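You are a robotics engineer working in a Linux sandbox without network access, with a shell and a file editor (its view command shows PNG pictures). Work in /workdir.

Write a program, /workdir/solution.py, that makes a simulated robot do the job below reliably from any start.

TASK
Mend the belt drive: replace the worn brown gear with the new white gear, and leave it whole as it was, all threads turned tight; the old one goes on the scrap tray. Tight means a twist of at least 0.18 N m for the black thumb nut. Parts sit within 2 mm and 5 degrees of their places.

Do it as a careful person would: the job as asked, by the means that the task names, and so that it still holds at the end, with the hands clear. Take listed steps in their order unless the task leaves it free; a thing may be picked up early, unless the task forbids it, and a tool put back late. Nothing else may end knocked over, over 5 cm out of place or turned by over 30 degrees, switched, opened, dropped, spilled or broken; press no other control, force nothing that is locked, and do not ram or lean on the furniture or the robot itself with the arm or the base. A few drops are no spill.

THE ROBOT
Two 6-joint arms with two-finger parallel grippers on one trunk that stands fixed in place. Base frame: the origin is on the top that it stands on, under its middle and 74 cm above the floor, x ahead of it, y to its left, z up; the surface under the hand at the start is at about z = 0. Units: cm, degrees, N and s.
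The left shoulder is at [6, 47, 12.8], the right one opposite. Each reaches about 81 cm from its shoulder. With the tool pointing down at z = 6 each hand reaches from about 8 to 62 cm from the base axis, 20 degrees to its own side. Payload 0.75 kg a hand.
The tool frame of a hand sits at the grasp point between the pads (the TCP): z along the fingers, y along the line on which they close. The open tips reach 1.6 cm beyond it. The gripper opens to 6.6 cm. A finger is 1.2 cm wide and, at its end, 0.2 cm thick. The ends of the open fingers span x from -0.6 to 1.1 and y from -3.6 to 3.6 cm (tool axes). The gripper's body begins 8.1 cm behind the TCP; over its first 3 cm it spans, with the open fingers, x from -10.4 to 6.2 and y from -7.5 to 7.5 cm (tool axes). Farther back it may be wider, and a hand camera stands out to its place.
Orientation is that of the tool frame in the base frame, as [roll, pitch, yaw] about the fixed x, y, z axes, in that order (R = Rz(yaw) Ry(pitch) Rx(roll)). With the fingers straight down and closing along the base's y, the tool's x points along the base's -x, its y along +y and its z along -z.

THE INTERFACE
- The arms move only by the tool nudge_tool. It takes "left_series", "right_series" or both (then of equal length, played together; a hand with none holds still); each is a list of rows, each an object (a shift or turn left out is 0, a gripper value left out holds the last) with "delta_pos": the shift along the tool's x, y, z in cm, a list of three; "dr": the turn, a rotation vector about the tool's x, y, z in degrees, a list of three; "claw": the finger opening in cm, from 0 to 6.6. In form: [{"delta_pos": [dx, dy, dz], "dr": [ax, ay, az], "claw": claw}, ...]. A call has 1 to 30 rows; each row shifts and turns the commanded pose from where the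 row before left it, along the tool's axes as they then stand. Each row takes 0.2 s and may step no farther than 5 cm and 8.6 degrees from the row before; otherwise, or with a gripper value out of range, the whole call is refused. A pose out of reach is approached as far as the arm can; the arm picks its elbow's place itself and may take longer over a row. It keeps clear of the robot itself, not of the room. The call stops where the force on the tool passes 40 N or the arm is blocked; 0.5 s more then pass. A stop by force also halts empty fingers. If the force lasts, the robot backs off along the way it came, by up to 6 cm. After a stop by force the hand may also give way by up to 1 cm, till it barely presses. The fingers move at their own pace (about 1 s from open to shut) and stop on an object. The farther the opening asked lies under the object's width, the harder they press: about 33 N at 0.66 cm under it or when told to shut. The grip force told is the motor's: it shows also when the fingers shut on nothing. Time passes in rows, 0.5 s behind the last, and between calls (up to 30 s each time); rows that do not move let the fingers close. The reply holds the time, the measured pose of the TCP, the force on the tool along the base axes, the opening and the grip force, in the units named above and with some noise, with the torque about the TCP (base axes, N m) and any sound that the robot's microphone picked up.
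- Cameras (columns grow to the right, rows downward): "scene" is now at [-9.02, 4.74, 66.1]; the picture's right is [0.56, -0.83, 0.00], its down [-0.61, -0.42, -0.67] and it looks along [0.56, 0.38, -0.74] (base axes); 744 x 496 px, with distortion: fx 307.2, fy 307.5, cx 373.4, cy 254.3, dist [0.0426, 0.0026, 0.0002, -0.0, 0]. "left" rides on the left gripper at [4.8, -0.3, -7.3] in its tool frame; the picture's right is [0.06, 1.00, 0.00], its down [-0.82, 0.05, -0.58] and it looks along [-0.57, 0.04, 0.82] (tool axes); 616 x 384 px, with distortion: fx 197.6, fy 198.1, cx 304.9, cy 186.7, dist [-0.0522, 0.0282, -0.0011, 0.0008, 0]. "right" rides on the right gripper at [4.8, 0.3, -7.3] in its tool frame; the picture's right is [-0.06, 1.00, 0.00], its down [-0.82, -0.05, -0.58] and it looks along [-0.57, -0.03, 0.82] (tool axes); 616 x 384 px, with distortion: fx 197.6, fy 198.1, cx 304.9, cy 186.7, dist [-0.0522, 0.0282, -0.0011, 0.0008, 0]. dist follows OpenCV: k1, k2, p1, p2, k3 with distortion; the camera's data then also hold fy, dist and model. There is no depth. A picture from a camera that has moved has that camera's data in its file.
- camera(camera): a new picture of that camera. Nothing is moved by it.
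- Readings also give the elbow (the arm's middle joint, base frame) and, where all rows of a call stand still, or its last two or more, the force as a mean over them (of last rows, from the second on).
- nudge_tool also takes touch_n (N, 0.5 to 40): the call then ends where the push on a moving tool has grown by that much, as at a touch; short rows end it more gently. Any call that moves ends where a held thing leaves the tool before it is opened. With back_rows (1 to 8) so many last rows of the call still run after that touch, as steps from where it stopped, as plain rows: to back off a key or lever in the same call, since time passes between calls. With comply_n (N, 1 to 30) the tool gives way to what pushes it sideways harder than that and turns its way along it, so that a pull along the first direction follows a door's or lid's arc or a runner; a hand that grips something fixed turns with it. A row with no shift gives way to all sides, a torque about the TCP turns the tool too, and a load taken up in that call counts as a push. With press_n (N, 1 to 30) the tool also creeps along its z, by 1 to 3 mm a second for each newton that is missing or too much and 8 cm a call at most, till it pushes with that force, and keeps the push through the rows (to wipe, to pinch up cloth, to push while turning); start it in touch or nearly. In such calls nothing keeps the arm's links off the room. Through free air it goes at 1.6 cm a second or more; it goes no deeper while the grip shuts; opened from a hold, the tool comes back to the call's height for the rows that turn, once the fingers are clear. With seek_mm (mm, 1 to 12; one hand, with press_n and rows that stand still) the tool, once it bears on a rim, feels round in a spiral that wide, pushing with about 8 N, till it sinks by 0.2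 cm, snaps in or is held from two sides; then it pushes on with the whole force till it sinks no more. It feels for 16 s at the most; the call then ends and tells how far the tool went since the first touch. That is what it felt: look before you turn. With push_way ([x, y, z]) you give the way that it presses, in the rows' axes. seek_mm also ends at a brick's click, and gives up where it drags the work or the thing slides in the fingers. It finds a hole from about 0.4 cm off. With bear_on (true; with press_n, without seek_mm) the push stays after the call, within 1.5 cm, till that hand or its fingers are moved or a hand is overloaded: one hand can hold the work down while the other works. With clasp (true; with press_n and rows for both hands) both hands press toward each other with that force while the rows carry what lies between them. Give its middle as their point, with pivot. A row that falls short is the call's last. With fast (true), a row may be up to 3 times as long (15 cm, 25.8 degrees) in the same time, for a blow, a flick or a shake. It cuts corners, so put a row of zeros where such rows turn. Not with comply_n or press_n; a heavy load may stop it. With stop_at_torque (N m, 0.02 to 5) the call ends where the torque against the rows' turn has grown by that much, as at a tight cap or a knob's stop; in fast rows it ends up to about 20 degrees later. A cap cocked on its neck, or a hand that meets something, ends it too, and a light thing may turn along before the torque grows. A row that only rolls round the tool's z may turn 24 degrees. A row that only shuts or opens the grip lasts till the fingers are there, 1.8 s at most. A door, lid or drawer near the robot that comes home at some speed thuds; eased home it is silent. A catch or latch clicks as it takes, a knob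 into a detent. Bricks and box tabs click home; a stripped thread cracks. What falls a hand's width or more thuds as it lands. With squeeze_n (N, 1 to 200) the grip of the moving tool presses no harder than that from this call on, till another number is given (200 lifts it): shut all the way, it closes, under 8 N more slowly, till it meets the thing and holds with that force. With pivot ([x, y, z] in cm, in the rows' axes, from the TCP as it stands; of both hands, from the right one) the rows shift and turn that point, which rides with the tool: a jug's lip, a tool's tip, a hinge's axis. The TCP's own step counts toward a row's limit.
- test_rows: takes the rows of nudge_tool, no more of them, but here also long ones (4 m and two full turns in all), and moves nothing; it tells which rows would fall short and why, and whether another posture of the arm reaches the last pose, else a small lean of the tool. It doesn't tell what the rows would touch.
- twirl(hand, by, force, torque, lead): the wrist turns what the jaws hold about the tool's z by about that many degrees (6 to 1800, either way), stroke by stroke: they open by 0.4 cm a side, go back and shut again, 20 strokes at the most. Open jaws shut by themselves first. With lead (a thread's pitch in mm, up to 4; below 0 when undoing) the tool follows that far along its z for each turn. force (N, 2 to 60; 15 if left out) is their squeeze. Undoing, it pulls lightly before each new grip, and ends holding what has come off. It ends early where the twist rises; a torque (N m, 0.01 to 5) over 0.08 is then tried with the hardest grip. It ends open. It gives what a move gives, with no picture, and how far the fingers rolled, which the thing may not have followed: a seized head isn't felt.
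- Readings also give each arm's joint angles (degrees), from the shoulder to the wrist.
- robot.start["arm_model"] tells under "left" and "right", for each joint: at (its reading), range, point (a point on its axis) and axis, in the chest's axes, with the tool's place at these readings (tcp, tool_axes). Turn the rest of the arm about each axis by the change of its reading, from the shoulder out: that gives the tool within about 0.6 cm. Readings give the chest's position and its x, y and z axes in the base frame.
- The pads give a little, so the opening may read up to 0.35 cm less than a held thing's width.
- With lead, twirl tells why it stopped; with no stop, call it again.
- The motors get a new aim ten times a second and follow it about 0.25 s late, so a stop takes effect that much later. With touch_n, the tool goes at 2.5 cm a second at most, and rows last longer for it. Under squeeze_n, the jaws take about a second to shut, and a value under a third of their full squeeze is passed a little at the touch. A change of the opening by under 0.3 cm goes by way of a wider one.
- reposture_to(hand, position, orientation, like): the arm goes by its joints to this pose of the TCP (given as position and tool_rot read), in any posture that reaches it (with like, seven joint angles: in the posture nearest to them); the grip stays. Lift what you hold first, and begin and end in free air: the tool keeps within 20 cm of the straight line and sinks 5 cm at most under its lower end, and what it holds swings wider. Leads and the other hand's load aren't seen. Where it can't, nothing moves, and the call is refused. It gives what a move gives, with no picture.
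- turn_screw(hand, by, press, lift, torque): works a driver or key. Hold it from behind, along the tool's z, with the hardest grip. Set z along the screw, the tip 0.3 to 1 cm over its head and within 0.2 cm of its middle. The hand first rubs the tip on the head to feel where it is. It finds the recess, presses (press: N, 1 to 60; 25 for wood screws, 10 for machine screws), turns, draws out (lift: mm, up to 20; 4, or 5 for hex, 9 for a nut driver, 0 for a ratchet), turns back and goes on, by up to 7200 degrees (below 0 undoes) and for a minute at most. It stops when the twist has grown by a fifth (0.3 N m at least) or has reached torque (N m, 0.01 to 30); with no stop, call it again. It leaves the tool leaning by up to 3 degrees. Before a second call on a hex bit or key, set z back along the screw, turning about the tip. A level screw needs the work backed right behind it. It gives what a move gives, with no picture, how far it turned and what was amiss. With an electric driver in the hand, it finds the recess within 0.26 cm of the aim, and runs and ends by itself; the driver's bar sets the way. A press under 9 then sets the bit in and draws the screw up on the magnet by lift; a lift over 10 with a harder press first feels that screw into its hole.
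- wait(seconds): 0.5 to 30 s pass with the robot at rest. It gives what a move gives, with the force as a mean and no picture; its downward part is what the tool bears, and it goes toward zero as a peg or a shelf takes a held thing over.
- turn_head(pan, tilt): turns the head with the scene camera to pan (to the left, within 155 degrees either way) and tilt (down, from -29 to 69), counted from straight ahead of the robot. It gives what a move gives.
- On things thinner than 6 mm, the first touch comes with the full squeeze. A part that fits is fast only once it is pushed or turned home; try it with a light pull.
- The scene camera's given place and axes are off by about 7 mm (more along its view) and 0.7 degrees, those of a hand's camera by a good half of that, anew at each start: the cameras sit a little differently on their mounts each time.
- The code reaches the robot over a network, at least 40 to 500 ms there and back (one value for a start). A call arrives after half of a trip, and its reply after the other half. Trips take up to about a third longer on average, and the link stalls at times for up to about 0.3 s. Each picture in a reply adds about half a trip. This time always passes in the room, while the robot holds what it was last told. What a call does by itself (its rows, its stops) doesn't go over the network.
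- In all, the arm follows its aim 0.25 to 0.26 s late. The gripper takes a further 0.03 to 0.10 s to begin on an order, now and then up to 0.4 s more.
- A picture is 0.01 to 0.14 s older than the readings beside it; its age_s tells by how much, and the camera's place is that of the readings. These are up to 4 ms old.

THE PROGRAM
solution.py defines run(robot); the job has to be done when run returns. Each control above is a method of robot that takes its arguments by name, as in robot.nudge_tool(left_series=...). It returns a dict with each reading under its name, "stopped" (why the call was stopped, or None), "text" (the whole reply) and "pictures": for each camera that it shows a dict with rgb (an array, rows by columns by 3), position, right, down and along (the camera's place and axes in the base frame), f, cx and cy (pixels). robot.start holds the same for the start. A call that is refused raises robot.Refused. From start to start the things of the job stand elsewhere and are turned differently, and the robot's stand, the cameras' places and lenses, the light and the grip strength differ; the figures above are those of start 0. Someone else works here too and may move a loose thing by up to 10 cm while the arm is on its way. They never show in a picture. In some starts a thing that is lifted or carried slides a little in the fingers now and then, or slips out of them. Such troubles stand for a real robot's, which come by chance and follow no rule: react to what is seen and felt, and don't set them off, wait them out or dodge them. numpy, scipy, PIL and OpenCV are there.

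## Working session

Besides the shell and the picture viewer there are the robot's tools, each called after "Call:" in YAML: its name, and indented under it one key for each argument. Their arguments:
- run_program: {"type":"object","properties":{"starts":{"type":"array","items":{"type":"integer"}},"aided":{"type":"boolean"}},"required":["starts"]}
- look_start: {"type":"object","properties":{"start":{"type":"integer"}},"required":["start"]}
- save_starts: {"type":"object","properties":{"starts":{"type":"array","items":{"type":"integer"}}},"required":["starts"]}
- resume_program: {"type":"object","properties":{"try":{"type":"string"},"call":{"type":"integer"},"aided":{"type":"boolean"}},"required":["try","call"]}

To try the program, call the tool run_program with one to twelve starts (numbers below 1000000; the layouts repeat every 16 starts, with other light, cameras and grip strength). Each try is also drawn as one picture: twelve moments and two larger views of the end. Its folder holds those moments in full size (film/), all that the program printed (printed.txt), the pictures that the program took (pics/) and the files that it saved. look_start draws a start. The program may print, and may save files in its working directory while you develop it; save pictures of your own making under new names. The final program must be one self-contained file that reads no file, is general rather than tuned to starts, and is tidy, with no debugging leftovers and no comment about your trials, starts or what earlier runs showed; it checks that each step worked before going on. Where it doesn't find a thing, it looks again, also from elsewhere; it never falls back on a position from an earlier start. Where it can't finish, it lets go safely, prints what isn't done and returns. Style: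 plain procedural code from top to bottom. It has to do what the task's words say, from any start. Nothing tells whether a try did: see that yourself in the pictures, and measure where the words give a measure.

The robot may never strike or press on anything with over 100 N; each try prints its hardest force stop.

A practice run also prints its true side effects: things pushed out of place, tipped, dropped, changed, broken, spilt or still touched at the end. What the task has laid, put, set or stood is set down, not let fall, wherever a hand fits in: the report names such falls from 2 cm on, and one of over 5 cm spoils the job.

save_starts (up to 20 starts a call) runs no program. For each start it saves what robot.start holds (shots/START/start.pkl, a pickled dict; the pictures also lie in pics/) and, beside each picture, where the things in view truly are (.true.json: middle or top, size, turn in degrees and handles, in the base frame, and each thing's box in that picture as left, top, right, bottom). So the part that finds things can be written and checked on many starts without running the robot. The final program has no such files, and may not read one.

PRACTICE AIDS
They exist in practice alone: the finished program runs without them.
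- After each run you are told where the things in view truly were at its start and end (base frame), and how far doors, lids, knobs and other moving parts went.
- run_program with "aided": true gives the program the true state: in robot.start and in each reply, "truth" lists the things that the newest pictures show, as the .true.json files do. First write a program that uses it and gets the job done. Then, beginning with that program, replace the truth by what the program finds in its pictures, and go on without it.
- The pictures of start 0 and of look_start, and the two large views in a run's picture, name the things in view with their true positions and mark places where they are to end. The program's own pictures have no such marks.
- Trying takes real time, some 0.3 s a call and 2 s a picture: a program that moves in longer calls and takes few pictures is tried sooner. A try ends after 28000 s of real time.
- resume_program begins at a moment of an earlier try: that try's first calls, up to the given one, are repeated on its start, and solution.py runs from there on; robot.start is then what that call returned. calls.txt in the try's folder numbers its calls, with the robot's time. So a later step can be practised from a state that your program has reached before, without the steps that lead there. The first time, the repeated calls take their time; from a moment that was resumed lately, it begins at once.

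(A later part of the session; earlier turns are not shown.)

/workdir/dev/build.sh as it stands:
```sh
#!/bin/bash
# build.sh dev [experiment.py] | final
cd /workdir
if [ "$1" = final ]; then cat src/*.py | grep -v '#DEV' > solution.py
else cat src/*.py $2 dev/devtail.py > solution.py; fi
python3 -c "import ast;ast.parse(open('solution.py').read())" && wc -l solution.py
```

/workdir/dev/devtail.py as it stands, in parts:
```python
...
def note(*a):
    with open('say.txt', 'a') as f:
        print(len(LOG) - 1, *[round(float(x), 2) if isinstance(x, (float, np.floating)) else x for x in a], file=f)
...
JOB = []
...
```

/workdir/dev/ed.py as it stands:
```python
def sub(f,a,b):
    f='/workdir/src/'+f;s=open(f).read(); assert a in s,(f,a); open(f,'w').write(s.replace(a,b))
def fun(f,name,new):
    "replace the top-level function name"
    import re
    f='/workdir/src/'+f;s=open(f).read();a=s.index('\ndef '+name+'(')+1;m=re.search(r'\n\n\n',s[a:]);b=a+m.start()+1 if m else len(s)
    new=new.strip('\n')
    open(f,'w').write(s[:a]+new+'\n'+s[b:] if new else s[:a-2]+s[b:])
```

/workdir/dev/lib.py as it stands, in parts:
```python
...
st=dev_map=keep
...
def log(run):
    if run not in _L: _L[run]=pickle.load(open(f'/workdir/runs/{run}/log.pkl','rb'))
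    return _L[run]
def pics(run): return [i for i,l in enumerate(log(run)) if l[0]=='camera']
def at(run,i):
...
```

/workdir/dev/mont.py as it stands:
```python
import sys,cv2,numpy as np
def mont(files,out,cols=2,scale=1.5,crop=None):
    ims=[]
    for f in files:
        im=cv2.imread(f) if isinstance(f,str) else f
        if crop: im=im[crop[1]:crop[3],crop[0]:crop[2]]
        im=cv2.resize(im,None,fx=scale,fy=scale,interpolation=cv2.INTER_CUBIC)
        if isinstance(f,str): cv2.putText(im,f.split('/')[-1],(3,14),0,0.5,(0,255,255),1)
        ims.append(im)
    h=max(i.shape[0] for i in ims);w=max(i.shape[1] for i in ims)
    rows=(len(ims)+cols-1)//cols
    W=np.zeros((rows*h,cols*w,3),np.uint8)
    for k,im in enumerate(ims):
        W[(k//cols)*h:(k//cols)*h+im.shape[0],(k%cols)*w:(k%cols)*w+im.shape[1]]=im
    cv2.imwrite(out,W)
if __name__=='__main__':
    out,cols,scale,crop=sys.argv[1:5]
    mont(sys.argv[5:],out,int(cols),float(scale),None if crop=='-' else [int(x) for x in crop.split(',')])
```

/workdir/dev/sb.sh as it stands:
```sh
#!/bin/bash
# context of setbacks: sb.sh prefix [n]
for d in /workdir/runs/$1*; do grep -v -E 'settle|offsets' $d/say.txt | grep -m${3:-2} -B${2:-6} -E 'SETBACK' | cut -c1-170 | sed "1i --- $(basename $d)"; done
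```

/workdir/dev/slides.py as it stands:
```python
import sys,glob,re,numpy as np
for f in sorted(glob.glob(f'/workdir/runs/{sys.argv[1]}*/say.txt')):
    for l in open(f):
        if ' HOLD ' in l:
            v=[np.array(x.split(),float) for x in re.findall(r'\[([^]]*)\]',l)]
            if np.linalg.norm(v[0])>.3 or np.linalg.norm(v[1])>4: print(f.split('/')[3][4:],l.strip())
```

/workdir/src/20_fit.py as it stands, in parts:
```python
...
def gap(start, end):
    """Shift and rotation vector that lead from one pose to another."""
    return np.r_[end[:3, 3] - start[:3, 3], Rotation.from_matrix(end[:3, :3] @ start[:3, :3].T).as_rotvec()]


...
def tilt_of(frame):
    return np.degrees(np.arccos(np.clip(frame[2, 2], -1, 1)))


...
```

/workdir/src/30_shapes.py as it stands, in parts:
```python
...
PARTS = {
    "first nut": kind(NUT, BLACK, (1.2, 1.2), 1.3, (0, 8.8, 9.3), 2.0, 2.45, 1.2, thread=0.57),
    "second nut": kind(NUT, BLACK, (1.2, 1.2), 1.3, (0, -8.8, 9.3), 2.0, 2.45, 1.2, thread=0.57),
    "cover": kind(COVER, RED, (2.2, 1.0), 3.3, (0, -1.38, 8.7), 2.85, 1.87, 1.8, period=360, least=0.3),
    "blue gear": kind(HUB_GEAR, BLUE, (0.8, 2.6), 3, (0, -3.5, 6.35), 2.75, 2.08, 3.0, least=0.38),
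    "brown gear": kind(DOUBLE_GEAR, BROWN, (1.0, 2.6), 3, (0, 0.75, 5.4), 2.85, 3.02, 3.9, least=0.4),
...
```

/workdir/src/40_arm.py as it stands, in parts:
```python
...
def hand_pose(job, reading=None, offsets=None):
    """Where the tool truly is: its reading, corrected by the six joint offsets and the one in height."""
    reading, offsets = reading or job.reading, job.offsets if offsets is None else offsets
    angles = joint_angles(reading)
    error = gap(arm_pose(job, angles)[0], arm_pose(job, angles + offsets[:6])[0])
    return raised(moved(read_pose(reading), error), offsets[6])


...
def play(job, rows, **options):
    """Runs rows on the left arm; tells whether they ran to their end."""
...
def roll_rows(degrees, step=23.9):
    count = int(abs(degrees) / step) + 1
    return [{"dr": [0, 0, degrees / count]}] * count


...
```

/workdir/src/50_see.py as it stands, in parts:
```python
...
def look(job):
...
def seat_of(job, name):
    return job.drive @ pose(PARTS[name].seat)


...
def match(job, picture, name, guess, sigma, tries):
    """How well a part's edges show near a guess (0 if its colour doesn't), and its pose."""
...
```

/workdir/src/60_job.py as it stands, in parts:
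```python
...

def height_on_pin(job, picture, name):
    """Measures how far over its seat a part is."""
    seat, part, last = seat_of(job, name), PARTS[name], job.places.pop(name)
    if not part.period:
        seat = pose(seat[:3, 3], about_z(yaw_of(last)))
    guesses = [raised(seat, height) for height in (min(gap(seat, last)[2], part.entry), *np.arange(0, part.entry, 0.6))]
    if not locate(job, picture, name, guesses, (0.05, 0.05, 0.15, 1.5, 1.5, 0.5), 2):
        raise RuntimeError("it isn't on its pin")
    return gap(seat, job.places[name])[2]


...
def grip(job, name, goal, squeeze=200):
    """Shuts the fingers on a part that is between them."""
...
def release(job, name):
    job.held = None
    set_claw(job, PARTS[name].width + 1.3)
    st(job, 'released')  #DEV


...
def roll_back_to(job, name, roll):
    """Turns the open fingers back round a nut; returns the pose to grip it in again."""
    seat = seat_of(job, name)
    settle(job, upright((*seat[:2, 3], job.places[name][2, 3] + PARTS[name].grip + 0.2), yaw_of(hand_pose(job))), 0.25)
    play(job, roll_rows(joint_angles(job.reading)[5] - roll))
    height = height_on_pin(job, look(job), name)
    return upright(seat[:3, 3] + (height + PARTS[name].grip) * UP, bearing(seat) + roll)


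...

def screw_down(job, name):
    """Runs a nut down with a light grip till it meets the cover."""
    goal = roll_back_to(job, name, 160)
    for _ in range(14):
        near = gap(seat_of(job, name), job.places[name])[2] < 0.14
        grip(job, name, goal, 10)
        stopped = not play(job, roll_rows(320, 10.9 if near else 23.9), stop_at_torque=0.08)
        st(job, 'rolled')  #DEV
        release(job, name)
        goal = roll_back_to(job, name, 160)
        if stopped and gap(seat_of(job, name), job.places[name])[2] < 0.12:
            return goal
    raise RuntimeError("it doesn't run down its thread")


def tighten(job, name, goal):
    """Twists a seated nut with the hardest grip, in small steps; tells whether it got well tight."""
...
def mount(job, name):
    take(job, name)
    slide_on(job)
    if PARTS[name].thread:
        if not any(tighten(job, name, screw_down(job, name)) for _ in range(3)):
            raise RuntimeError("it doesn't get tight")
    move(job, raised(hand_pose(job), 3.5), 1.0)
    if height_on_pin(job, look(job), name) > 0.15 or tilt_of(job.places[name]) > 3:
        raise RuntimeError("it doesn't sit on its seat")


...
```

```bash
cd /workdir; dev/sb.sh 012_start30 16 1; python3 dev/slides.py 012; cat > dev/nuts.py <<'E'
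import sys;sys.path.insert(0,'/workdir/dev')
from lib import *
import os,re
for d in sorted(sum((glob.glob(f'/workdir/runs/{a}*') for a in sys.argv[1:]),[])):
    run=os.path.basename(d);L=log(run);lines=open(d+'/say.txt').read().split('\n')
    cy=[t for t in L[0][2]['truth'] if t['name']=='gear cover'][0]['centre'][1]
    def yaw(i,name):
        for t in L[i][2].get('truth') or []:
            if t['name']=='black thumb nut' and abs(t['centre'][1]-cy-PARTS[name].seat[1])<1 and t['centre'][2]>9: return t['yaw']
    cur=None;row=[]
    for l in lines:
        w=l.split()
        if ' slide_on ' in l and 'nut' in l: cur=dict(name=w[2]+' nut',i0=int(w[0]),tw=[],ti=[])
        if cur and ' twist ' in l: cur['tw'].append(float(re.findall(r'\[([^]]*)\]',l)[3].split(',')[2]));cur['ti'].append(int(w[0]))
        if cur and '=====' in l:
            if cur['tw']:
                P=[i for i in pics(run) if cur['i0']<i<=int(w[0]) and yaw(i,cur['name']) is not None]
                y0=yaw(P[0],cur['name']);yb=yaw([i for i in P if i<cur['ti'][0]][-1],cur['name']);ye=yaw(P[-1],cur['name'])
                row.append(f"seat {(y0-yb)%360:3.0f} end {(y0-ye)%360:3.0f} n {len(cur['tw']):2d} T {cur['tw'][0]:.2f}..{np.mean(cur['tw'][-2:]):.2f}")
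            cur=None
    print(run[4:].ljust(8),' | '.join(row))
E
python3 dev/nuts.py 011 012
```

```text
--- 012_start30
618 twist 843.4 [ 0.05  8.82 11.32] [ 0.2 -0.1] q6 158.1 F [1.9, -2.5, 0.4] [0.29, 0.13, 0.21] w 2.44 32.3
619 twist 844.3 [ 0.05  8.82 11.32] [ 0.1 -0.1] q6 156.2 F [-2.7, 0.4, 0.0] [-0.13, -0.32, 0.2] w 2.44 32.3
620 twist 845.2 [ 0.05  8.82 11.32] [ 0.1 -0.2] q6 154.3 F [-0.1, -1.6, 1.1] [0.22, 0.08, 0.22] w 2.44 31.5
621 twist 846.0 [ 0.05  8.82 11.32] [ 0.2 -0.2] q6 152.8 F [-0.7, 0.2, -0.2] [-0.11, -0.27, 0.27] w 2.44 32.0
622 twist 846.9 [ 0.04  8.83 11.32] [ 0.1 -0.1] q6 150.3 F [-3.6, 1.0, -0.1] [-0.12, -0.27, 0.28] w 2.44 31.8
623 twist 847.7 [ 0.05  8.8  11.32] [ 0.1 -0.3] q6 147.6 F [2.6, -2.3, 0.3] [0.14, 0.28, 0.13] w 2.4 32.0
624 twist 848.6 [ 0.06  8.79 11.32] [ 0.1 -0.3] q6 146.1 F [-3.8, 0.3, -0.4] [-0.1, -0.22, 0.26] w 2.4 32.0
625 twist 849.4 [ 0.05  8.8  11.32] [ 0.1 -0.3] q6 144.2 F [-1.1, -1.4, 0.1] [-0.11, -0.22, 0.32] w 2.39 31.6
626 twist 850.3 [ 0.04  8.81 11.32] [ 0.1 -0.2] q6 142.4 F [-0.1, -1.1, -1.0] [-0.13, -0.24, 0.3] w 2.39 31.6
627 twist 851.1 [ 0.04  8.82 11.32] [ 0.  -0.3] q6 140.6 F [-3.1, -0.2, 0.3] [-0.21, -0.06, 0.29] w 2.39 31.0
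628 twist 852.0 [ 0.04  8.82 11.32] [ 0.1 -0.3] q6 139.0 F [-2.4, 0.1, -0.8] [-0.21, -0.15, 0.35] w 2.39 31.9
629 twist 852.8 [ 0.04  8.83 11.33] [ 0.1 -0.3] q6 137.0 F [-3.2, 0.5, -0.6] [-0.05, -0.25, 0.41] w 2.39 32.0
630 released 854.0 [ 0.17  8.83 11.32] [ 0.4 -0.1] q6 134.8 F [8.7, -2.8, 1.7] [-0.01, 0.24, 0.06] w 3.77 0.1
632 match first nut 0.71 1.0 [34.72 35.38  9.39] [ 0.05 -0.01 -0.  ] [1.2 0.6 0. ]
632 match first nut 0.71 1.0 [34.72 35.39  9.38] [ 0.05 -0.    0.08] [1.3 0.6 0. ]
632 match first nut 0.72 1.0 [34.74 35.36  9.46] [ 0.06 -0.03 -0.44] [1.2 0.5 0. ]
632 SETBACK first nut it doesn't sit on its seat
start21 252 HOLD brown gear 0.65 [-0.02  0.02 -0.44] [0.4 2.2 0. ]
start22 260 HOLD brown gear 0.62 [-0.01  0.04 -0.6 ] [ 0.  -0.1  0. ]
start25 252 HOLD brown gear 0.71 [ 0.14 -0.24 -0.21] [-2.1 -1.1 -0. ]
start1   seat   8 end  23 n 10 T 0.15..0.35
start12  seat  11 end  26 n  9 T 0.23..0.39
start13  seat   8 end  24 n  9 T 0.13..0.33
start15  seat  12 end  22 n  6 T 0.16..0.34
start16  seat  12 end  25 n  8 T 0.18..0.39
start2   seat  27 end  38 n  7 T 0.22..0.33
start3   seat   7 end  27 n 11 T 0.17..0.35
start4   seat  20 end  24 n  3 T 0.28..0.34
start6   
start7   seat  12 end  23 n  7 T 0.16..0.35
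start8   
start9   seat  74 end  88 n 12 T 0.18..0.34
start17  seat  10 end  25 n 14 T 0.20..0.32 | seat   6 end  22 n  9 T 0.20..0.36
start18  seat  12 end  24 n  7 T 0.18..0.35 | seat  23 end  28 n  7 T 0.22..0.40
start19  seat   8 end  25 n 10 T 0.17..0.35 | seat  12 end  24 n  7 T 0.30..0.33
start20  seat   9 end  23 n  8 T 0.16..0.34 | seat  12 end  22 n  6 T 0.21..0.33
start21  seat  12 end  27 n  9 T 0.16..0.35 | seat  13 end  24 n  9 T 0.11..0.35
start22  seat  14 end  24 n  7 T 0.16..0.36 | seat  12 end  28 n 17 T 0.17..0.40
start23  seat  12 end  24 n  7 T 0.20..0.34 | seat  16 end  27 n 11 T 0.21..0.35
start24  seat   3 end  23 n 16 T 0.13..0.38 | seat  14 end  23 n  6 T 0.19..0.35
start25  seat   0 end  22 n 13 T 0.09..0.36 | seat  18 end  23 n  4 T 0.26..0.38
start26  seat   8 end  22 n  8 T 0.18..0.35 | seat  17 end  29 n  7 T 0.26..0.37
start28  seat  57 end  83 n 14 T 0.10..0.33 | seat  16 end  27 n  7 T 0.24..0.36
start30  seat   9 end  27 n 12 T 0.17..0.33 | seat  71 end  84 n 13 T 0.17..0.38 | seat  15 end  23 n  8 T 0.23..0.35
```

```bash
cd /workdir && cat > tmp/e.py <<'E'
import sys;sys.path.insert(0,'dev')
from ed import *
fun('50_see.py','best_match','''
def best_match(job, picture, name, guesses, sigma, tries=4):
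    """The match from the first of the guesses that does about as well as any."""
    matches = [match(job, picture, name, guess, sigma, tries) for guess in guesses] + [(0, None)]
    best = max(agreement for agreement, _ in matches)
    return next(entry for entry in matches if entry[0] > best - 0.03)
''')
E
python3 tmp/e.py; cat > tmp/a.py <<'E'
import sys;sys.path.insert(0,'dev')
from lib import *
import os
from multiprocessing import Pool
def one(d):
    run=os.path.basename(d);out=[];lines=open(d+'/say.txt').read().split('\n');cur=None;P=pics(run);stop=False
    def h(i,name):
        job,p=at(run,i)
        try: z=height_on_pin(job,p,name); return z,tilt_of(job.places[name])
        except RuntimeError: return 9,9
    for l in lines:
        w=l.split()
        if '=====' in l:
            if cur: out.append((cur+' end',*h(max(i for i in P if i<=int(w[0])),cur),run))
            cur=None
        if ' slide_on ' in l: cur=' '.join(w[2:-3]); out.append((cur+' slide',float(w[-1]),int(w[-3])*10+abs(int(w[-2]))/10,run))
        if cur and 'torque grew' in l: out.append((cur+' stop',*h(min(i for i in P if i>int(w[0])),cur),run))
    return out
with Pool(2) as P: res=sum(P.map(one,sorted(glob.glob('runs/012_*')+glob.glob('runs/011_*'))),[])
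for k in sorted({r[0] for r in res}):
    R=np.array([r[1:3] for r in res if r[0]==k]);print(k.ljust(18),len(R),np.percentile(R[:,0],[0,10,50,90,100]),np.percentile(R[:,1],[50,90,100]))
E
python3 tmp/a.py
```

```text
blue gear end      22 [-0.04 -0.04 -0.    0.03  0.07] [0.33 0.43 0.5 ]
blue gear slide    22 [-0.04 -0.03 -0.01  0.02  0.05] [0.  0.5 0.5]
cover end          22 [-0.12 -0.05 -0.03 -0.    0.08] [0.23 0.52 0.96]
cover slide        22 [-0.05 -0.03 -0.01  0.01  0.07] [0. 0. 0.]
first nut end      13 [-0.1  -0.09  0.01  0.09  0.09] [1.46 1.66 1.76]
first nut slide    23 [-0.03 -0.03  0.04  0.1   0.12] [0. 0. 0.]
first nut stop     24 [-0.06 -0.05  0.01  0.06  0.1 ] [1.16 1.41 1.47]
second nut end     22 [-0.11 -0.04  0.02  0.06  0.09] [1.54 1.87 1.99]
second nut slide   24 [0.   0.01 0.05 0.1  0.68] [ 0.  0. 10.]
second nut stop    23 [-0.02 -0.01  0.04  0.07  0.09] [1.25 1.5  1.74]
white gear end     22 [-0.09 -0.08 -0.03 -0.01  0.02] [0.16 0.26 0.32]
white gear slide   22 [-0.12 -0.05 -0.02  0.02  0.03] [0.   0.48 0.5 ]
```

```bash
cd /workdir && cat > tmp/e.py <<'E'
import sys;sys.path.insert(0,'dev')
from ed import *
fun('60_job.py','screw_down','''
def screw_down(job, name):
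    """Runs a nut down with a light grip till it meets the cover; returns the pose to grip it in again."""
    goal = roll_back_to(job, name, 160)
    for _ in range(11):
        grip(job, name, goal, 10)
        stopped = not play(job, roll_rows(320, 10.9 if seated(job, name) else 23.9), stop_at_torque=0.08)
        st(job, 'rolled')  #DEV
        release(job, name)
        goal = roll_back_to(job, name, 160)
        if stopped and seated(job, name):
            break
    if not seated(job, name):
        raise RuntimeError("it doesn't run down its thread")
    return goal
''')
sub('60_job.py','''def height_on_pin(''','''def seated(job, name):
    return norm(gap(seat_of(job, name), job.places[name])[:3]) < 0.22 and tilt_of(job.places[name]) < 4


def height_on_pin(''')
sub('60_job.py','''    if height_on_pin(job, look(job), name) > 0.15 or tilt_of(job.places[name]) > 3:
''','''    height_on_pin(job, look(job), name)
    if not seated(job, name):
''')
E
python3 tmp/e.py; python3 - <<'E'
import sys;sys.path.insert(0,'dev')
from lib import *
L=log('011_start4')
for i in (305,306,308): print(L[i][0],len(L[i][1].get('left_series',[])),'\n'.join(l for l in L[i][2]['text'].split('\n') if not l.startswith(('right','chest','truth','head'))),'\n')
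E
grep -h HOLD runs/012_start{21,22,25}/say.txt | grep brown; grep -h "HOLD" runs/011_start{4,7,15,9,16}/say.txt | grep -E "brown|cover" | cut -c1-90
```

```text
nudge_tool 2 time: 402.8
left_position: [39.65, 22.91, 7.91]
left_tool_rot: [175.2, 20.7, 137.7]
left_ft_force: [3.1, -2.1, -0.1]
left_ft_torque: [-0.04, 0.08, 0.01]
left_gripper_width: 2.95
left_finger_force: 32.3
left_joint angles: [37.0, 5.1, 0.0, 116.3, -4.7, 37.7, -1.3]
left_elbow: [13.19, 41.98, 41.85]
left joints allow a turn about the tool's z of: [170.0, -170.0] 

nudge_tool 11 time: 405.8
left_position: [39.83, 22.92, 12.3]
left_tool_rot: [175.0, 20.7, 138.1]
left_ft_force: [1.3, -2.0, 5.1]
left_ft_torque: [0.18, 0.27, 0.07]
left_gripper_width: 0.01
left_finger_force: 24.6
left_joint angles: [37.0, 1.5, 0.0, 111.4, -4.5, 46.1, -1.4]
left_elbow: [11.33, 42.87, 42.47]
left joints allow a turn about the tool's z of: [170.0, -170.0]
stopped in row 11 (left hand): the held thing left the tool; the commanded pose is now the measured one 

nudge_tool 2 time: 407.1
left_position: [39.64, 23.1, 15.28]
left_tool_rot: [175.0, 20.1, 138.3]
left_ft_force: [1.1, -0.7, -6.4]
left_ft_torque: [-0.16, -0.2, -0.02]
left_gripper_width: 0.01
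left_finger_force: 24.7
left_joint angles: [37.0, -0.6, 0.0, 107.8, -4.3, 52.4, -1.9]
left_elbow: [10.54, 43.66, 42.6]
left joints allow a turn about the tool's z of: [170.0, -170.0] 

252 HOLD brown gear 0.65 [-0.02  0.02 -0.44] [0.4 2.2 0. ]
257 HOLD brown gear 0.53 [-0.01  0.02 -0.02] [0.2 0.1 0. ]
255 HOLD brown gear 0.6 [-0.1  0.1 -0.1] [-0.2  0.2  0. ]
260 HOLD brown gear 0.62 [-0.01  0.04 -0.6 ] [ 0.  -0.1  0. ]
246 HOLD brown gear 0.61 [-0.14  0.01  0.02] [0.3 2.8 0. ]
252 HOLD brown gear 0.71 [ 0.14 -0.24 -0.21] [-2.1 -1.1 -0. ]
248 HOLD cover [-0.01  0.    0.06] [ 0.1  0.7 -0.2]
253 HOLD cover [-0.07  0.01 -0.27] [-0.1  0.4 -0.9]
323 HOLD brown gear [-0.02 -0.04 -0.04] [-0.1  0.7  0. ]
328 HOLD brown gear [-0.06  0.11 -0.4 ] [ 2.   1.2 -0. ]
334 HOLD brown gear [ 0.    0.01 -0.  ] [ 0.4  0.3 -0. ]
449 HOLD cover [-0.01 -0.   -0.03] [0.1 0.8 0. ]
453 HOLD cover [-0.01 -0.01 -0.52] [-0.  -0.4 -1. ]
220 HOLD cover [0.04 0.01 0.08] [-0.1 -1.1 -0.1]
232 HOLD cover [-0.06  0.01 -0.07] [0.1 2.3 0.5]
286 HOLD brown gear [0.04 0.   0.08] [0.1 2.5 0. ]
294 HOLD brown gear [-0.    0.03  0.01] [ 0.3 -0.   0. ]
303 HOLD brown gear [ 0.05 -0.1  -0.06] [ 0.3  0.3 -0. ]
423 HOLD cover [0.01 0.   0.02] [-0.1  0.9 -0. ]
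427 HOLD cover [-0.02  0.01 -0.64] [ 0.1  0.5 -2.3]
216 HOLD cover [ 0.05 -0.    0.09] [0.2 0.1 0.3]
221 HOLD cover [-0.    0.02  0.  ] [-0.1 -0.5 -0. ]
267 HOLD brown gear [-0.08  0.06  0.05] [ 0.6  0.9 -0. ]
272 HOLD brown gear [ 0.01 -0.03 -0.  ] [-0.6 -0.1 -0. ]
278 HOLD brown gear [ 0.    0.03 -0.56] [0.8 0.2 0. ]
388 HOLD cover [-0.11  0.05  0.06] [ 0.1 -0.1  0.4]
392 HOLD cover [ 0.12 -0.17 -0.51] [-3.4 -0.1  0. ]
235 HOLD cover [ 0.04 -0.    0.1 ] [ 0.   0.6 -0. ]
240 HOLD cover [ 0.22 -0.06 -0.27] [-1.4 -0.6 -0.3]
290 HOLD brown gear [ 0.04 -0.02 -0.05] [-0.5  0.1  0. ]
295 HOLD brown gear [0.   0.01 0.03] [-0.  -0.3  0. ]
460 HOLD cover [ 0.07  0.01 -0.07] [ 0.6 -0.3  0.7]
464 HOLD cover [-0.01 -0.    0.  ] [-0.   0.1 -0. ]
206 HOLD cover [ 0.02 -0.   -0.06] [-0.1  0.3 -0.1]
211 HOLD cover [0.   0.01 0.01] [-0.1 -0.6 -0. ]
259 HOLD brown gear [-0.11 -0.02  0.15] [-0.1  3.5  0. ]
264 HOLD brown gear [ 0.16 -0.25 -0.12] [-3.3 -1.8 -0. ]
274 HOLD brown gear [-0.02  0.01  0.  ] [0.3 0.3 0. ]
381 HOLD cover [-0.07 -0.   -0.02] [-0.2  0.4 -0.6]
385 HOLD cover [ 0.01 -0.03 -0.01] [0.1 0.3 0.1]
```

```bash
cd /workdir && cat > dev/drops.py <<'E'


# ---- development only: lets parts go on purpose, to practise the recovery
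DROP_NAMES = ['cover', 'brown gear']
_plain_run = run
class Dropper:
    def __init__(s, r):
        s.r = r; s.start = r.start; s.Refused = r.Refused
        s.dice = np.random.default_rng(int(abs(np.sum(r.start['pictures']['left']['position'])) * 1000))
        s.plan = {n: s.dice.uniform(3, 5) if s.dice.random() < 0.35 else s.dice.uniform(5, 22) for n in DROP_NAMES}
    def __getattr__(s, n):
        return getattr(s.r, n)
    def nudge_tool(s, **k):
        name = JOB[0].held if JOB else None
        if name in s.plan:
            way = np.cumsum([norm(r.get('delta_pos', [0, 0, 0])) for r in k['left_series']])
            if way[-1] > s.plan[name]:
                n = int(np.argmax(way > s.plan[name])); w = JOB[0].reading['left_gripper_width']
                o = s.r.nudge_tool(left_series=k['left_series'][:n] + [{**k['left_series'][n], 'claw': w + 1.0}, {'claw': w + 1.0}, {'claw': w + 1.0}])
                o = s.r.nudge_tool(left_series=[{'claw': 0.0}])
                del s.plan[name]
                if o['left_gripper_width'] < 0.6:
                    t = s.r.camera(camera='left').get('truth', []) + s.r.camera(camera='scene').get('truth', [])
                    JOB[0].reading = o
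                    note('DROP', name, (inv(JOB[0].drive) @ hand_pose(JOB[0]))[:3, 3], [(np.array(x['centre']) - JOB[0].drive[:3, 3], x['yaw'], x['tilt']) for x in t if name in x['name']][:1])
                    return {**o, 'stopped': 'the held thing left the tool'}
                return o
            s.plan[name] -= way[-1]
        return s.r.nudge_tool(**k)
def experiment(robot):
    _plain_run(Dropper(robot))
E
dev/build.sh dev dev/drops.py
```

```text
1226 solution.py
```

Call:
run_program:
  starts: [32,33,34,35,36,37,38,39,40,41]
  aided: true

```text
start 32: the program ran to its end; ended at 974 s after 400 calls; force stops 0; side effects: none; picture: runs/013_start32/film.png
truly, at the start (base frame, cm): white gear middle [37.6, 30.7, 1.5], turned -112.0 degrees; blue gear middle [29.5, 23.5, 7.5], turned -90.0 degrees; gear cover middle [29.5, 27.0, 10.1], turned -90.0 degrees; black thumb nut middle [29.5, 35.8, 10.0], turned -90.0 degrees; black thumb nut middle [29.5, 18.2, 10.0], turned -90.0 degrees; worn brown gear middle [29.5, 27.8, 6.9], turned -90.0 degrees; scrap tray top [31.5, 0.0, 0.4], turned -93.0 degrees; drive leaflet middle [56.4, 27.8, 13.3], turned -86.0 degrees; feeder leaflet middle [57.4, -54.0, 13.3], turned -90.0 degrees; green sensor middle [26.5, -19.5, 2.8], turned -90.0 degrees; sensor stand middle [26.5, -19.5, 0.9], turned -90.0 degrees
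truly, at the end (base frame, cm): white gear middle [37.6, 30.7, 1.5], turned -112.0 degrees; blue gear middle [29.5, 23.5, 7.5], turned -90.0 degrees; gear cover middle [29.5, 27.0, 10.1], turned -90.0 degrees; black thumb nut middle [30.1, 47.2, 0.8], turned -145.0 degrees; black thumb nut middle [17.3, 17.9, 0.8], turned 172.0 degrees; worn brown gear middle [29.5, 27.8, 6.9], turned -90.0 degrees; scrap tray top [31.5, 0.0, 0.4], turned -93.0 degrees; scrap tray middle [31.5, 0.0, 1.1], turned -93.0 degrees; drive leaflet middle [56.4, 27.8, 13.3], turned -86.0 degrees; green sensor middle [26.5, -19.5, 2.8], turned -90.0 degrees; feeder leaflet middle [57.4, -54.0, 13.3], turned -90.0 degrees; orange bridge middle [11.0, -8.0, 1.1], turned -86.0 degrees; sensor stand middle [26.5, -19.5, 0.9], turned -90.0 degrees
cover: it slipped out of the fingers
cover: it is nowhere to be seen
cover: it is nowhere to be seen
cover: it is nowhere to be seen
cover: it is nowhere to be seen
Not done: lay aside (cover), lay aside (blue gear), scrap (brown gear), mount (white gear), mount (blue gear), mount (cover), mount (second nut), mount (first nut), check scrapped (brown gear)
calls 401 pics 113 cpu 441

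start 33: the program ran to its end; ended at 669 s after 467 calls; force stops 0; side effects: drive worn was dropped, not set down; picture: runs/013_start33/film.png
truly, at the start (base frame, cm): white gear middle [25.7, 40.2, 1.5], turned -163.0 degrees; blue gear middle [39.5, 23.5, 7.5], turned -90.0 degrees; gear cover middle [39.5, 27.0, 10.1], turned -90.0 degrees; black thumb nut middle [39.5, 35.8, 10.0], turned -90.0 degrees; black thumb nut middle [39.5, 18.2, 10.0], turned -90.0 degrees; worn brown gear middle [39.5, 27.8, 6.9], turned -90.0 degrees; scrap tray top [41.5, 0.0, 0.4], turned -93.0 degrees; green sensor middle [36.5, -19.5, 2.8], turned -90.0 degrees; blue pusher middle [15.0, -24.0, 2.5], turned -98.0 degrees; drive leaflet middle [59.7, 30.7, 13.3], turned -103.0 degrees; sensor stand middle [36.5, -19.5, 0.9], turned -90.0 degrees; feeder leaflet middle [67.4, -54.0, 13.3], turned -90.0 degrees
truly, at the end (base frame, cm): white gear middle [25.7, 40.2, 1.5], turned -163.0 degrees; blue gear middle [27.0, 23.0, 1.1], turned -140.0 degrees; gear cover middle [17.1, 20.5, 1.4], turned -90.0 degrees; black thumb nut middle [40.3, 47.3, 0.8], turned -74.0 degrees; black thumb nut middle [28.0, 14.1, 0.8], turned 134.0 degrees; worn brown gear middle [44.9, 21.7, 2.0], turned -77.0 degrees; scrap tray top [41.5, 0.0, 0.4], turned -93.0 degrees; scrap tray middle [41.5, 0.0, 1.1], turned -93.0 degrees; drive leaflet middle [59.8, 30.7, 13.3], turned -103.0 degrees; green sensor middle [36.5, -19.5, 2.8], turned -90.0 degrees; orange bridge middle [21.0, -8.0, 1.1], turned -86.0 degrees; blue pusher middle [15.0, -24.0, 2.5], turned -98.0 degrees; sensor stand middle [36.5, -19.5, 0.9], turned -90.0 degrees; feeder leaflet middle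 [67.4, -54.0, 13.3], turned -90.0 degrees
cover: it slipped out of the fingers
brown gear: it slipped out of the fingers
brown gear: it is nowhere to be seen
brown gear: it is nowhere to be seen
brown gear: it is nowhere to be seen
brown gear: it is nowhere to be seen
Not done: scrap (brown gear), mount (white gear), mount (blue gear), mount (cover), mount (second nut), mount (first nut), check scrapped (brown gear)
calls 468 pics 96 cpu 46

start 34: the program ran to its end; ended at 991 s after 643 calls; force stops 0; side effects: none; picture: runs/013_start34/film.png
truly, at the start (base frame, cm): white gear middle [32.3, 42.9, 1.5], turned -108.0 degrees; blue gear middle [34.5, 18.5, 7.5], turned -90.0 degrees; gear cover middle [34.5, 22.0, 10.1], turned -90.0 degrees; black thumb nut middle [34.5, 30.8, 10.0], turned -90.0 degrees; black thumb nut middle [34.5, 13.2, 10.0], turned -90.0 degrees; worn brown gear middle [34.5, 22.8, 6.9], turned -90.0 degrees; scrap tray top [36.5, -5.0, 0.4], turned -93.0 degrees; green sensor middle [31.5, -24.5, 2.8], turned -90.0 degrees; drive leaflet middle [56.9, 29.1, 13.3], turned -101.0 degrees; sensor stand middle [31.5, -24.5, 0.9], turned -90.0 degrees; blue pusher middle [10.0, -29.0, 2.5], turned -98.0 degrees; feeder leaflet middle [62.4, -59.0, 13.3], turned -90.0 degrees
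truly, at the end (base frame, cm): white gear middle [34.5, 22.8, 6.9], turned -100.0 degrees; blue gear middle [34.5, 18.5, 7.5], turned -86.0 degrees; gear cover middle [34.5, 22.0, 10.1], turned -90.0 degrees; black thumb nut middle [34.5, 30.8, 10.0], turned 174.0 degrees; black thumb nut middle [34.5, 13.2, 10.0], turned -151.0 degrees; worn brown gear middle [36.6, -5.1, 1.9], turned -110.0 degrees; scrap tray top [36.5, -5.0, 0.4], turned -93.0 degrees; scrap tray middle [36.5, -5.0, 1.1], turned -93.0 degrees; green sensor middle [31.5, -24.5, 2.8], turned -90.0 degrees; orange bridge middle [16.0, -13.0, 1.1], turned -86.0 degrees; sensor stand middle [31.5, -24.5, 0.9], turned -90.0 degrees; drive leaflet middle [56.9, 29.1, 13.3], turned -101.0 degrees; blue pusher middle [10.0, -29.0, 2.5], turned -98.0 degrees; feeder leaflet middle [62.4, -59.0, 13.3], turned -90.0 degrees
cover: it slipped out of the fingers
brown gear: it slipped out of the fingers
calls 644 pics 106 cpu 76

start 35: the program ran to its end; ended at 675 s after 379 calls; force stops 0; side effects: drive worn was dropped, not set down; picture: runs/013_start35/film.png
truly, at the start (base frame, cm): white gear middle [38.9, 37.0, 1.5], turned -161.0 degrees; blue gear middle [39.5, 13.5, 7.5], turned -90.0 degrees; gear cover middle [39.5, 17.0, 10.1], turned -90.0 degrees; black thumb nut middle [39.5, 25.8, 10.0], turned -90.0 degrees; black thumb nut middle [39.5, 8.2, 10.0], turned -90.0 degrees; worn brown gear middle [39.5, 17.8, 6.9], turned -90.0 degrees; scrap tray top [41.5, -10.0, 0.4], turned -93.0 degrees; green sensor middle [36.5, -29.5, 2.8], turned -90.0 degrees; blue pusher middle [15.0, -34.0, 2.5], turned -98.0 degrees; sensor stand middle [36.5, -29.5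, 0.9], turned -90.0 degrees; orange bridge middle [21.0, -18.0, 1.1], turned -86.0 degrees; drive leaflet middle [62.1, 8.4, 13.3], turned -88.0 degrees
truly, at the end (base frame, cm): white gear middle [38.9, 37.0, 1.5], turned -161.0 degrees; blue gear middle [26.9, 35.6, 1.1], turned -118.0 degrees; gear cover middle [17.3, 19.0, 1.4], turned -92.0 degrees; black thumb nut middle [29.2, 25.2, 0.8], turned 108.0 degrees; black thumb nut middle [27.6, 8.2, 0.8], turned 171.0 degrees; worn brown gear middle [50.0, -6.6, 1.5], turned -66.0 degrees; scrap tray top [41.4, -10.0, 0.4], turned -93.0 degrees; scrap tray middle [41.4, -10.0, 1.1], turned -93.0 degrees; drive leaflet middle [62.2, 8.4, 13.3], turned -88.0 degrees; green sensor middle [36.5, -29.5, 2.8], turned -90.0 degrees; orange bridge middle [21.0, -18.0, 1.1], turned -86.0 degrees; sensor stand middle [36.5, -29.5, 0.9], turned -90.0 degrees; blue pusher middle [15.0, -34.0, 2.5], turned -98.0 degrees
cover: it slipped out of the fingers
brown gear: it slipped out of the fingers
brown gear: its place is out of reach
brown gear: its place is out of reach
brown gear: its place is out of reach
brown gear: its place is out of reach
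Not done: scrap (brown gear), mount (white gear), mount (blue gear), mount (cover), mount (second nut), mount (first nut), check scrapped (brown gear)
calls 380 pics 75 cpu 115

start 36: the program ran to its end; ended at 1051 s after 721 calls; force stops 0; side effects: none; picture: runs/013_start36/film.png
truly, at the start (base frame, cm): white gear middle [34.3, 38.9, 1.5], turned 117.0 degrees; blue gear middle [39.5, 18.5, 7.5], turned -90.0 degrees; gear cover middle [39.5, 22.0, 10.1], turned -90.0 degrees; black thumb nut middle [39.5, 30.8, 10.0], turned -90.0 degrees; black thumb nut middle [39.5, 13.2, 10.0], turned -90.0 degrees; worn brown gear middle [39.5, 22.8, 6.9], turned -90.0 degrees; scrap tray top [41.5, -5.0, 0.4], turned -93.0 degrees; drive leaflet middle [57.5, 27.8, 13.3], turned -91.0 degrees; green sensor middle [36.5, -24.5, 2.8], turned -90.0 degrees; blue pusher middle [15.0, -29.0, 2.5], turned -98.0 degrees; sensor stand middle [36.5, -24.5, 0.9], turned -90.0 degrees
truly, at the end (base frame, cm): white gear middle [39.5, 22.7, 6.9], turned 132.0 degrees; blue gear middle [39.5, 18.5, 7.5], turned -89.0 degrees; gear cover middle [39.5, 22.0, 10.1], turned -90.0 degrees; black thumb nut middle [39.5, 30.8, 10.0], turned 141.0 degrees; black thumb nut middle [39.5, 13.2, 10.0], turned 164.0 degrees; worn brown gear middle [41.3, -5.3, 1.9], turned -108.0 degrees; scrap tray top [41.5, -5.0, 0.4], turned -93.0 degrees; scrap tray middle [41.5, -5.0, 1.1], turned -93.0 degrees; orange bridge middle [21.0, -13.0, 1.1], turned -86.0 degrees; green sensor middle [36.5, -24.5, 2.8], turned -90.0 degrees; sensor stand middle [36.5, -24.5, 0.9], turned -90.0 degrees; drive leaflet middle [57.5, 27.8, 13.3], turned -91.0 degrees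; blue pusher middle [15.0, -29.0, 2.5], turned -98.0 degrees
cover: it slipped out of the fingers
brown gear: it slipped out of the fingers
calls 722 pics 115 cpu 69

start 37: the program ran to its end; ended at 1096 s after 420 calls; force stops 0; side effects: none; picture: runs/013_start37/film.png
truly, at the start (base frame, cm): white gear middle [38.9, 21.6, 1.5], turned 97.0 degrees; blue gear middle [29.5, 23.5, 7.5], turned -90.0 degrees; gear cover middle [29.5, 27.0, 10.1], turned -90.0 degrees; black thumb nut middle [29.5, 35.8, 10.0], turned -90.0 degrees; black thumb nut middle [29.5, 18.2, 10.0], turned -90.0 degrees; worn brown gear middle [29.5, 27.8, 6.9], turned -90.0 degrees; scrap tray top [31.5, 0.0, 0.4], turned -93.0 degrees; feeder leaflet middle [57.4, -54.0, 13.3], turned -90.0 degrees; drive leaflet middle [55.6, 18.2, 13.3], turned -95.0 degrees; green sensor middle [26.5, -19.5, 2.8], turned -90.0 degrees; sensor stand middle [26.5, -19.5, 0.9], turned -90.0 degrees; scrap tray middle [31.5, 0.0, 1.1], turned -93.0 degrees
truly, at the end (base frame, cm): white gear middle [38.9, 21.6, 1.5], turned 97.0 degrees; blue gear middle [29.5, 23.5, 7.5], turned -90.0 degrees; gear cover middle [44.4, 38.8, 1.6], turned -99.0 degrees; black thumb nut middle [30.1, 47.8, 0.8], turned -144.0 degrees; black thumb nut middle [17.8, 14.5, 0.8], turned 124.0 degrees; worn brown gear middle [29.5, 27.8, 6.9], turned -90.0 degrees; scrap tray top [31.5, 0.0, 0.4], turned -93.0 degrees; scrap tray middle [31.5, 0.0, 1.1], turned -93.0 degrees; drive leaflet middle [55.7, 18.2, 13.3], turned -95.0 degrees; green sensor middle [26.5, -19.5, 2.8], turned -90.0 degrees; orange bridge middle [11.0, -8.0, 1.1], turned -86.0 degrees; feeder leaflet middle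 [57.4, -54.0, 13.3], turned -90.0 degrees; sensor stand middle [26.5, -19.5, 0.9], turned -90.0 degrees
cover: it slipped out of the fingers
cover: it is nowhere to be seen
cover: it is nowhere to be seen
cover: it is nowhere to be seen
cover: it is nowhere to be seen
Not done: lay aside (cover), lay aside (blue gear), scrap (brown gear), mount (white gear), mount (blue gear), mount (cover), mount (second nut), mount (first nut), check scrapped (brown gear)
calls 421 pics 115 cpu 493

start 38: the program ran to its end; ended at 510 s after 336 calls; force stops 0; side effects: drive worn was dropped, not set down; picture: runs/013_start38/film.png
truly, at the start (base frame, cm): white gear middle [35.2, 33.2, 1.5], turned -158.0 degrees; blue gear middle [24.5, 18.5, 7.5], turned -90.0 degrees; gear cover middle [24.5, 22.0, 10.1], turned -90.0 degrees; black thumb nut middle [24.5, 30.8, 10.0], turned -90.0 degrees; black thumb nut middle [24.5, 13.2, 10.0], turned -90.0 degrees; worn brown gear middle [24.5, 22.8, 6.9], turned -90.0 degrees; scrap tray top [26.5, -5.0, 0.4], turned -93.0 degrees; feeder leaflet middle [52.4, -59.0, 13.3], turned -90.0 degrees; green sensor middle [21.5, -24.5, 2.8], turned -90.0 degrees; sensor stand middle [21.5, -24.5, 0.9], turned -90.0 degrees; drive leaflet middle [51.3, 16.3, 13.3], turned -89.0 degrees
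truly, at the end (base frame, cm): white gear middle [35.2, 33.2, 1.5], turned -158.0 degrees; blue gear middle [10.3, 23.2, 1.1], turned -166.0 degrees; gear cover middle [37.1, 53.5, 1.4], turned -90.0 degrees; black thumb nut middle [27.0, 42.2, 0.8], turned -148.0 degrees; black thumb nut middle [12.2, 13.3, 0.8], turned 6.0 degrees; worn brown gear middle [44.8, -16.9, 1.5], turned -29.0 degrees; scrap tray top [26.5, -5.0, 0.4], turned -93.0 degrees; scrap tray middle [26.5, -5.0, 1.1], turned -93.0 degrees; drive leaflet middle [51.3, 16.3, 13.3], turned -89.0 degrees; green sensor middle [21.5, -24.5, 2.8], turned -90.0 degrees; sensor stand middle [21.5, -24.5, 0.9], turned -90.0 degrees; feeder leaflet middle [52.4, -59.0, 13.3], turned -90.0 degrees; orange bridge middle [6.0, -13.0, 1.1], turned -86.0 degrees
cover: it slipped out of the fingers
brown gear: it slipped out of the fingers
brown gear: its place is out of reach
brown gear: its place is out of reach
brown gear: its place is out of reach
brown gear: its place is out of reach
Not done: scrap (brown gear), mount (white gear), mount (blue gear), mount (cover), mount (second nut), mount (first nut), check scrapped (brown gear)
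calls 337 pics 70 cpu 34

start 39: the program ran to its end; ended at 868 s after 397 calls; force stops 0; side effects: none; picture: runs/013_start39/film.png
truly, at the start (base frame, cm): white gear middle [18.6, 32.9, 1.5], turned -29.0 degrees; blue gear middle [29.5, 23.5, 7.5], turned -90.0 degrees; gear cover middle [29.5, 27.0, 10.1], turned -90.0 degrees; black thumb nut middle [29.5, 35.8, 10.0], turned -90.0 degrees; black thumb nut middle [29.5, 18.2, 10.0], turned -90.0 degrees; worn brown gear middle [29.5, 27.8, 6.9], turned -90.0 degrees; scrap tray top [31.5, 0.0, 0.4], turned -93.0 degrees; drive leaflet middle [52.2, 24.4, 13.3], turned -89.0 degrees; feeder leaflet middle [57.4, -54.0, 13.3], turned -90.0 degrees; green sensor middle [26.5, -19.5, 2.8], turned -90.0 degrees; sensor stand middle [26.5, -19.5, 0.9], turned -90.0 degrees
truly, at the end (base frame, cm): white gear middle [18.6, 32.9, 1.5], turned -29.0 degrees; blue gear middle [29.5, 23.5, 7.5], turned -90.0 degrees; gear cover middle [41.3, 42.0, 2.8], turned -89.0 degrees; black thumb nut middle [27.3, 49.6, 0.8], turned -125.0 degrees; black thumb nut middle [17.7, 18.1, 0.8], turned 123.0 degrees; worn brown gear middle [29.5, 27.8, 6.9], turned -90.0 degrees; scrap tray top [31.5, 0.0, 0.4], turned -93.0 degrees; scrap tray middle [31.5, 0.0, 1.1], turned -93.0 degrees; drive leaflet middle [52.2, 24.4, 13.3], turned -89.0 degrees; green sensor middle [26.5, -19.5, 2.8], turned -90.0 degrees; feeder leaflet middle [57.4, -54.0, 13.3], turned -90.0 degrees; orange bridge middle [11.0, -8.0, 1.1], turned -86.0 degrees; sensor stand middle [26.5, -19.5, 0.9], turned -90.0 degrees
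cover: it slipped out of the fingers
cover: it is nowhere to be seen
cover: it is nowhere to be seen
cover: it is nowhere to be seen
cover: it is nowhere to be seen
Not done: lay aside (cover), lay aside (blue gear), scrap (brown gear), mount (white gear), mount (blue gear), mount (cover), mount (second nut), mount (first nut), check scrapped (brown gear)
calls 398 pics 106 cpu 389

start 40: the program ran to its end; ended at 968 s after 402 calls; force stops 0; side effects: none; picture: runs/013_start40/film.png
truly, at the start (base frame, cm): white gear middle [11.7, 32.9, 1.5], turned -100.0 degrees; blue gear middle [29.5, 13.5, 7.5], turned -90.0 degrees; gear cover middle [29.5, 17.0, 10.1], turned -90.0 degrees; black thumb nut middle [29.5, 25.8, 10.0], turned -90.0 degrees; black thumb nut middle [29.5, 8.2, 10.0], turned -90.0 degrees; worn brown gear middle [29.5, 17.8, 6.9], turned -90.0 degrees; scrap tray top [31.5, -10.0, 0.4], turned -93.0 degrees; green sensor middle [26.5, -29.5, 2.8], turned -90.0 degrees; sensor stand middle [26.5, -29.5, 0.9], turned -90.0 degrees; drive leaflet middle [51.0, 20.5, 13.3], turned -88.0 degrees; feeder leaflet middle [57.4, -64.0, 13.3], turned -90.0 degrees
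truly, at the end (base frame, cm): white gear middle [11.7, 32.9, 1.5], turned -100.0 degrees; blue gear middle [29.5, 13.5, 7.5], turned -90.0 degrees; gear cover middle [39.8, 18.4, 1.6], turned -94.0 degrees; black thumb nut middle [30.0, 37.9, 0.8], turned -154.0 degrees; black thumb nut middle [17.8, 8.7, 0.8], turned 171.0 degrees; worn brown gear middle [29.5, 17.8, 6.9], turned -90.0 degrees; scrap tray top [31.5, -10.0, 0.4], turned -93.0 degrees; scrap tray middle [31.5, -10.0, 1.1], turned -93.0 degrees; drive leaflet middle [51.1, 20.5, 13.3], turned -88.0 degrees; green sensor middle [26.5, -29.5, 2.8], turned -90.0 degrees; sensor stand middle [26.5, -29.5, 0.9], turned -90.0 degrees; orange bridge middle [11.0, -18.0, 1.1], turned -86.0 degrees; feeder leaflet middle [57.4, -64.0, 13.3], turned -90.0 degrees; blue pusher middle [5.0, -34.0, 2.5], turned -98.0 degrees
cover: it slipped out of the fingers
cover: it is nowhere to be seen
cover: it is nowhere to be seen
cover: it is nowhere to be seen
cover: it is nowhere to be seen
Not done: lay aside (cover), lay aside (blue gear), scrap (brown gear), mount (white gear), mount (blue gear), mount (cover), mount (second nut), mount (first nut), check scrapped (brown gear)
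calls 403 pics 108 cpu 404

start 41: the program ran to its end; ended at 921 s after 666 calls; force stops 0; side effects: none; picture: runs/013_start41/film.png
truly, at the start (base frame, cm): white gear middle [12.0, 17.0, 1.5], turned -155.0 degrees; blue gear middle [29.5, 23.5, 7.5], turned -90.0 degrees; gear cover middle [29.5, 27.0, 10.1], turned -90.0 degrees; black thumb nut middle [29.5, 35.8, 10.0], turned -90.0 degrees; black thumb nut middle [29.5, 18.2, 10.0], turned -90.0 degrees; worn brown gear middle [29.5, 27.8, 6.9], turned -90.0 degrees; scrap tray top [31.5, 0.0, 0.4], turned -93.0 degrees; feeder leaflet middle [57.4, -54.0, 13.3], turned -90.0 degrees; drive leaflet middle [51.7, 34.3, 13.3], turned -102.0 degrees; green sensor middle [26.5, -19.5, 2.8], turned -90.0 degrees; sensor stand middle [26.5, -19.5, 0.9], turned -90.0 degrees
truly, at the end (base frame, cm): white gear middle [29.5, 27.8, 6.9], turned -80.0 degrees; blue gear middle [29.5, 23.5, 7.5], turned -91.0 degrees; gear cover middle [29.4, 26.9, 10.1], turned -90.0 degrees; black thumb nut middle [29.5, 35.8, 10.0], turned -173.0 degrees; black thumb nut middle [29.5, 18.2, 10.0], turned -148.0 degrees; worn brown gear middle [31.7, -0.1, 1.9], turned -151.0 degrees; scrap tray top [31.5, 0.0, 0.4], turned -93.0 degrees; scrap tray middle [31.5, 0.0, 1.1], turned -93.0 degrees; green sensor middle [26.5, -19.5, 2.8], turned -90.0 degrees; sensor stand middle [26.5, -19.5, 0.9], turned -90.0 degrees; orange bridge middle [11.0, -8.0, 1.1], turned -86.0 degrees; feeder leaflet middle [57.4, -54.0, 13.3], turned -90.0 degrees; blue pusher middle [5.0, -24.0, 2.5], turned -98.0 degrees; drive leaflet middle [51.7, 34.3, 13.3], turned -102.0 degrees
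cover: it slipped out of the fingers
brown gear: it slipped out of the fingers
calls 667 pics 105 cpu 63
```

```bash
cd /workdir; dev/build.sh dev; for d in runs/013*; do grep -H DROP $d/say.txt | cut -c15-; done | sed 's/.say.txt//; s/array//g'; grep -v -E 'settle|offsets' runs/013_start32/say.txt | grep -A14 DROP | cut -c1-150
```

```text
1195 solution.py
32:223 DROP cover [ 0.83  1.07 16.46] [(([ 0.12,  0.19, 10.1 ]), -90.0, 0)]
33:290 DROP cover [ 0.07 -1.42 16.29] [(([ 0.93,  0.1 , 10.1 ]), -90.0, 0)]
33:358 DROP brown gear [  0.68 -12.94  16.44] [(([ 6.3 , -5.11,  2.  ]), -77.0, 116)]
34:213 DROP cover [-5.67 -1.94 16.5 ] [(([-17.06,  -0.8 ,   1.4 ]), -89.0, 0)]
34:285 DROP brown gear [ 0.04  0.77 11.04] [(([0.21, 0.7 , 6.9 ]), -90.0, 0)]
35:255 DROP cover [-16.56   0.36  16.4 ] [(([-16.63,   0.76,   2.  ]), -95.0, 16)]
35:358 DROP brown gear [  0.86 -13.28  16.43] [(([  8.96, -24.14,   1.5 ]), -66.0, 0)]
36:248 DROP cover [-0.15 -1.31 16.34] [(([-0.24,  1.3 , 10.1 ]), -89.0, 0)]
36:322 DROP brown gear [-0.13  0.74 11.24] [(([-0.36,  1.85,  6.9 ]), -90.0, 0)]
37:219 DROP cover [ 6.24 14.06 16.36] [(([14.81, 11.59,  1.6 ]), -99.0, 126)]
38:229 DROP cover [ 0.06 -1.26 16.05] [(([-1.45, -0.74, 10.1 ]), -90.0, 0)]
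38:304 DROP brown gear [  1.26 -13.21  16.32] [(([ 18.74, -39.63,   1.5 ]), -29.0, 0)]
39:220 DROP cover [ 3.27 13.02 16.54] [(([11.22, 15.48,  2.8 ]), -89.0, 46)]
40:206 DROP cover [ 0.83  4.5  16.6 ] [(([10.15,  1.34,  1.6 ]), -94.0, 126)]
41:215 DROP cover [-0.17 -1.2  16.19] [(([-0.73,  0.03, 10.1 ]), -90.0, 0)]
41:284 DROP brown gear [-0.36  0.94 11.23] [(([-0.71,  0.64,  6.9 ]), -90.0, 0)]
223 DROP cover [ 0.83  1.07 16.46] [(array([ 0.12,  0.19, 10.1 ]), -90.0, 0)]
223 SETBACK cover it slipped out of the fingers
223 ===== lay_aside cover 342.2
227 match cover 0.0 1.0 [31.75 21.75  0.  ] [0. 0. 0.] [ 0. -0.  0.]
227 match cover 0.0 1.0 [31.75 21.75  0.  ] [0. 0. 0.] [-0. -0.  0.]
227 match cover 0.05 1.0 [31.76 21.76 -0.  ] [ 0.01  0.01 -0.  ] [ 0.  -0.  -2.1]
227 match cover 0.11 1.0 [31.4  21.75 -0.02] [-0.35 -0.   -0.02] [  0.    0.1 -11.3]
227 match cover 0.03 1.0 [31.84 21.92  0.  ] [0.09 0.17 0.  ] [ 0.  -0.  -9.3]
227 match cover 0.05 1.0 [31.33 21.77 -0.05] [-0.42  0.02 -0.05] [0.  0.2 2.7]
227 match cover 0.04 1.0 [31.98 21.82 -0.  ] [ 0.23  0.07 -0.  ] [ 0.  -0.1 -3.4]
227 match cover 0.07 1.0 [31.52 21.73 -0.  ] [-0.23 -0.02 -0.  ] [-0.   0.  -4.9]
227 match cover 0.08 1.0 [31.83 21.58 -0.01] [ 0.08 -0.17 -0.01] [ 0.  -0.   0.1]
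227 match cover 0.13 1.0 [31.76 21.93  0.  ] [0.01 0.18 0.  ] [-0.   0.   2.7]
227 match cover 0.28 1.0 [31.64 21.97 -0.03] [-0.11  0.22 -0.03] [ 0.  -0.   1.8]
227 match cover 0.0 1.0 [31.75 21.75  0.  ] [0. 0. 0.] [-0. -0. -0.]
```

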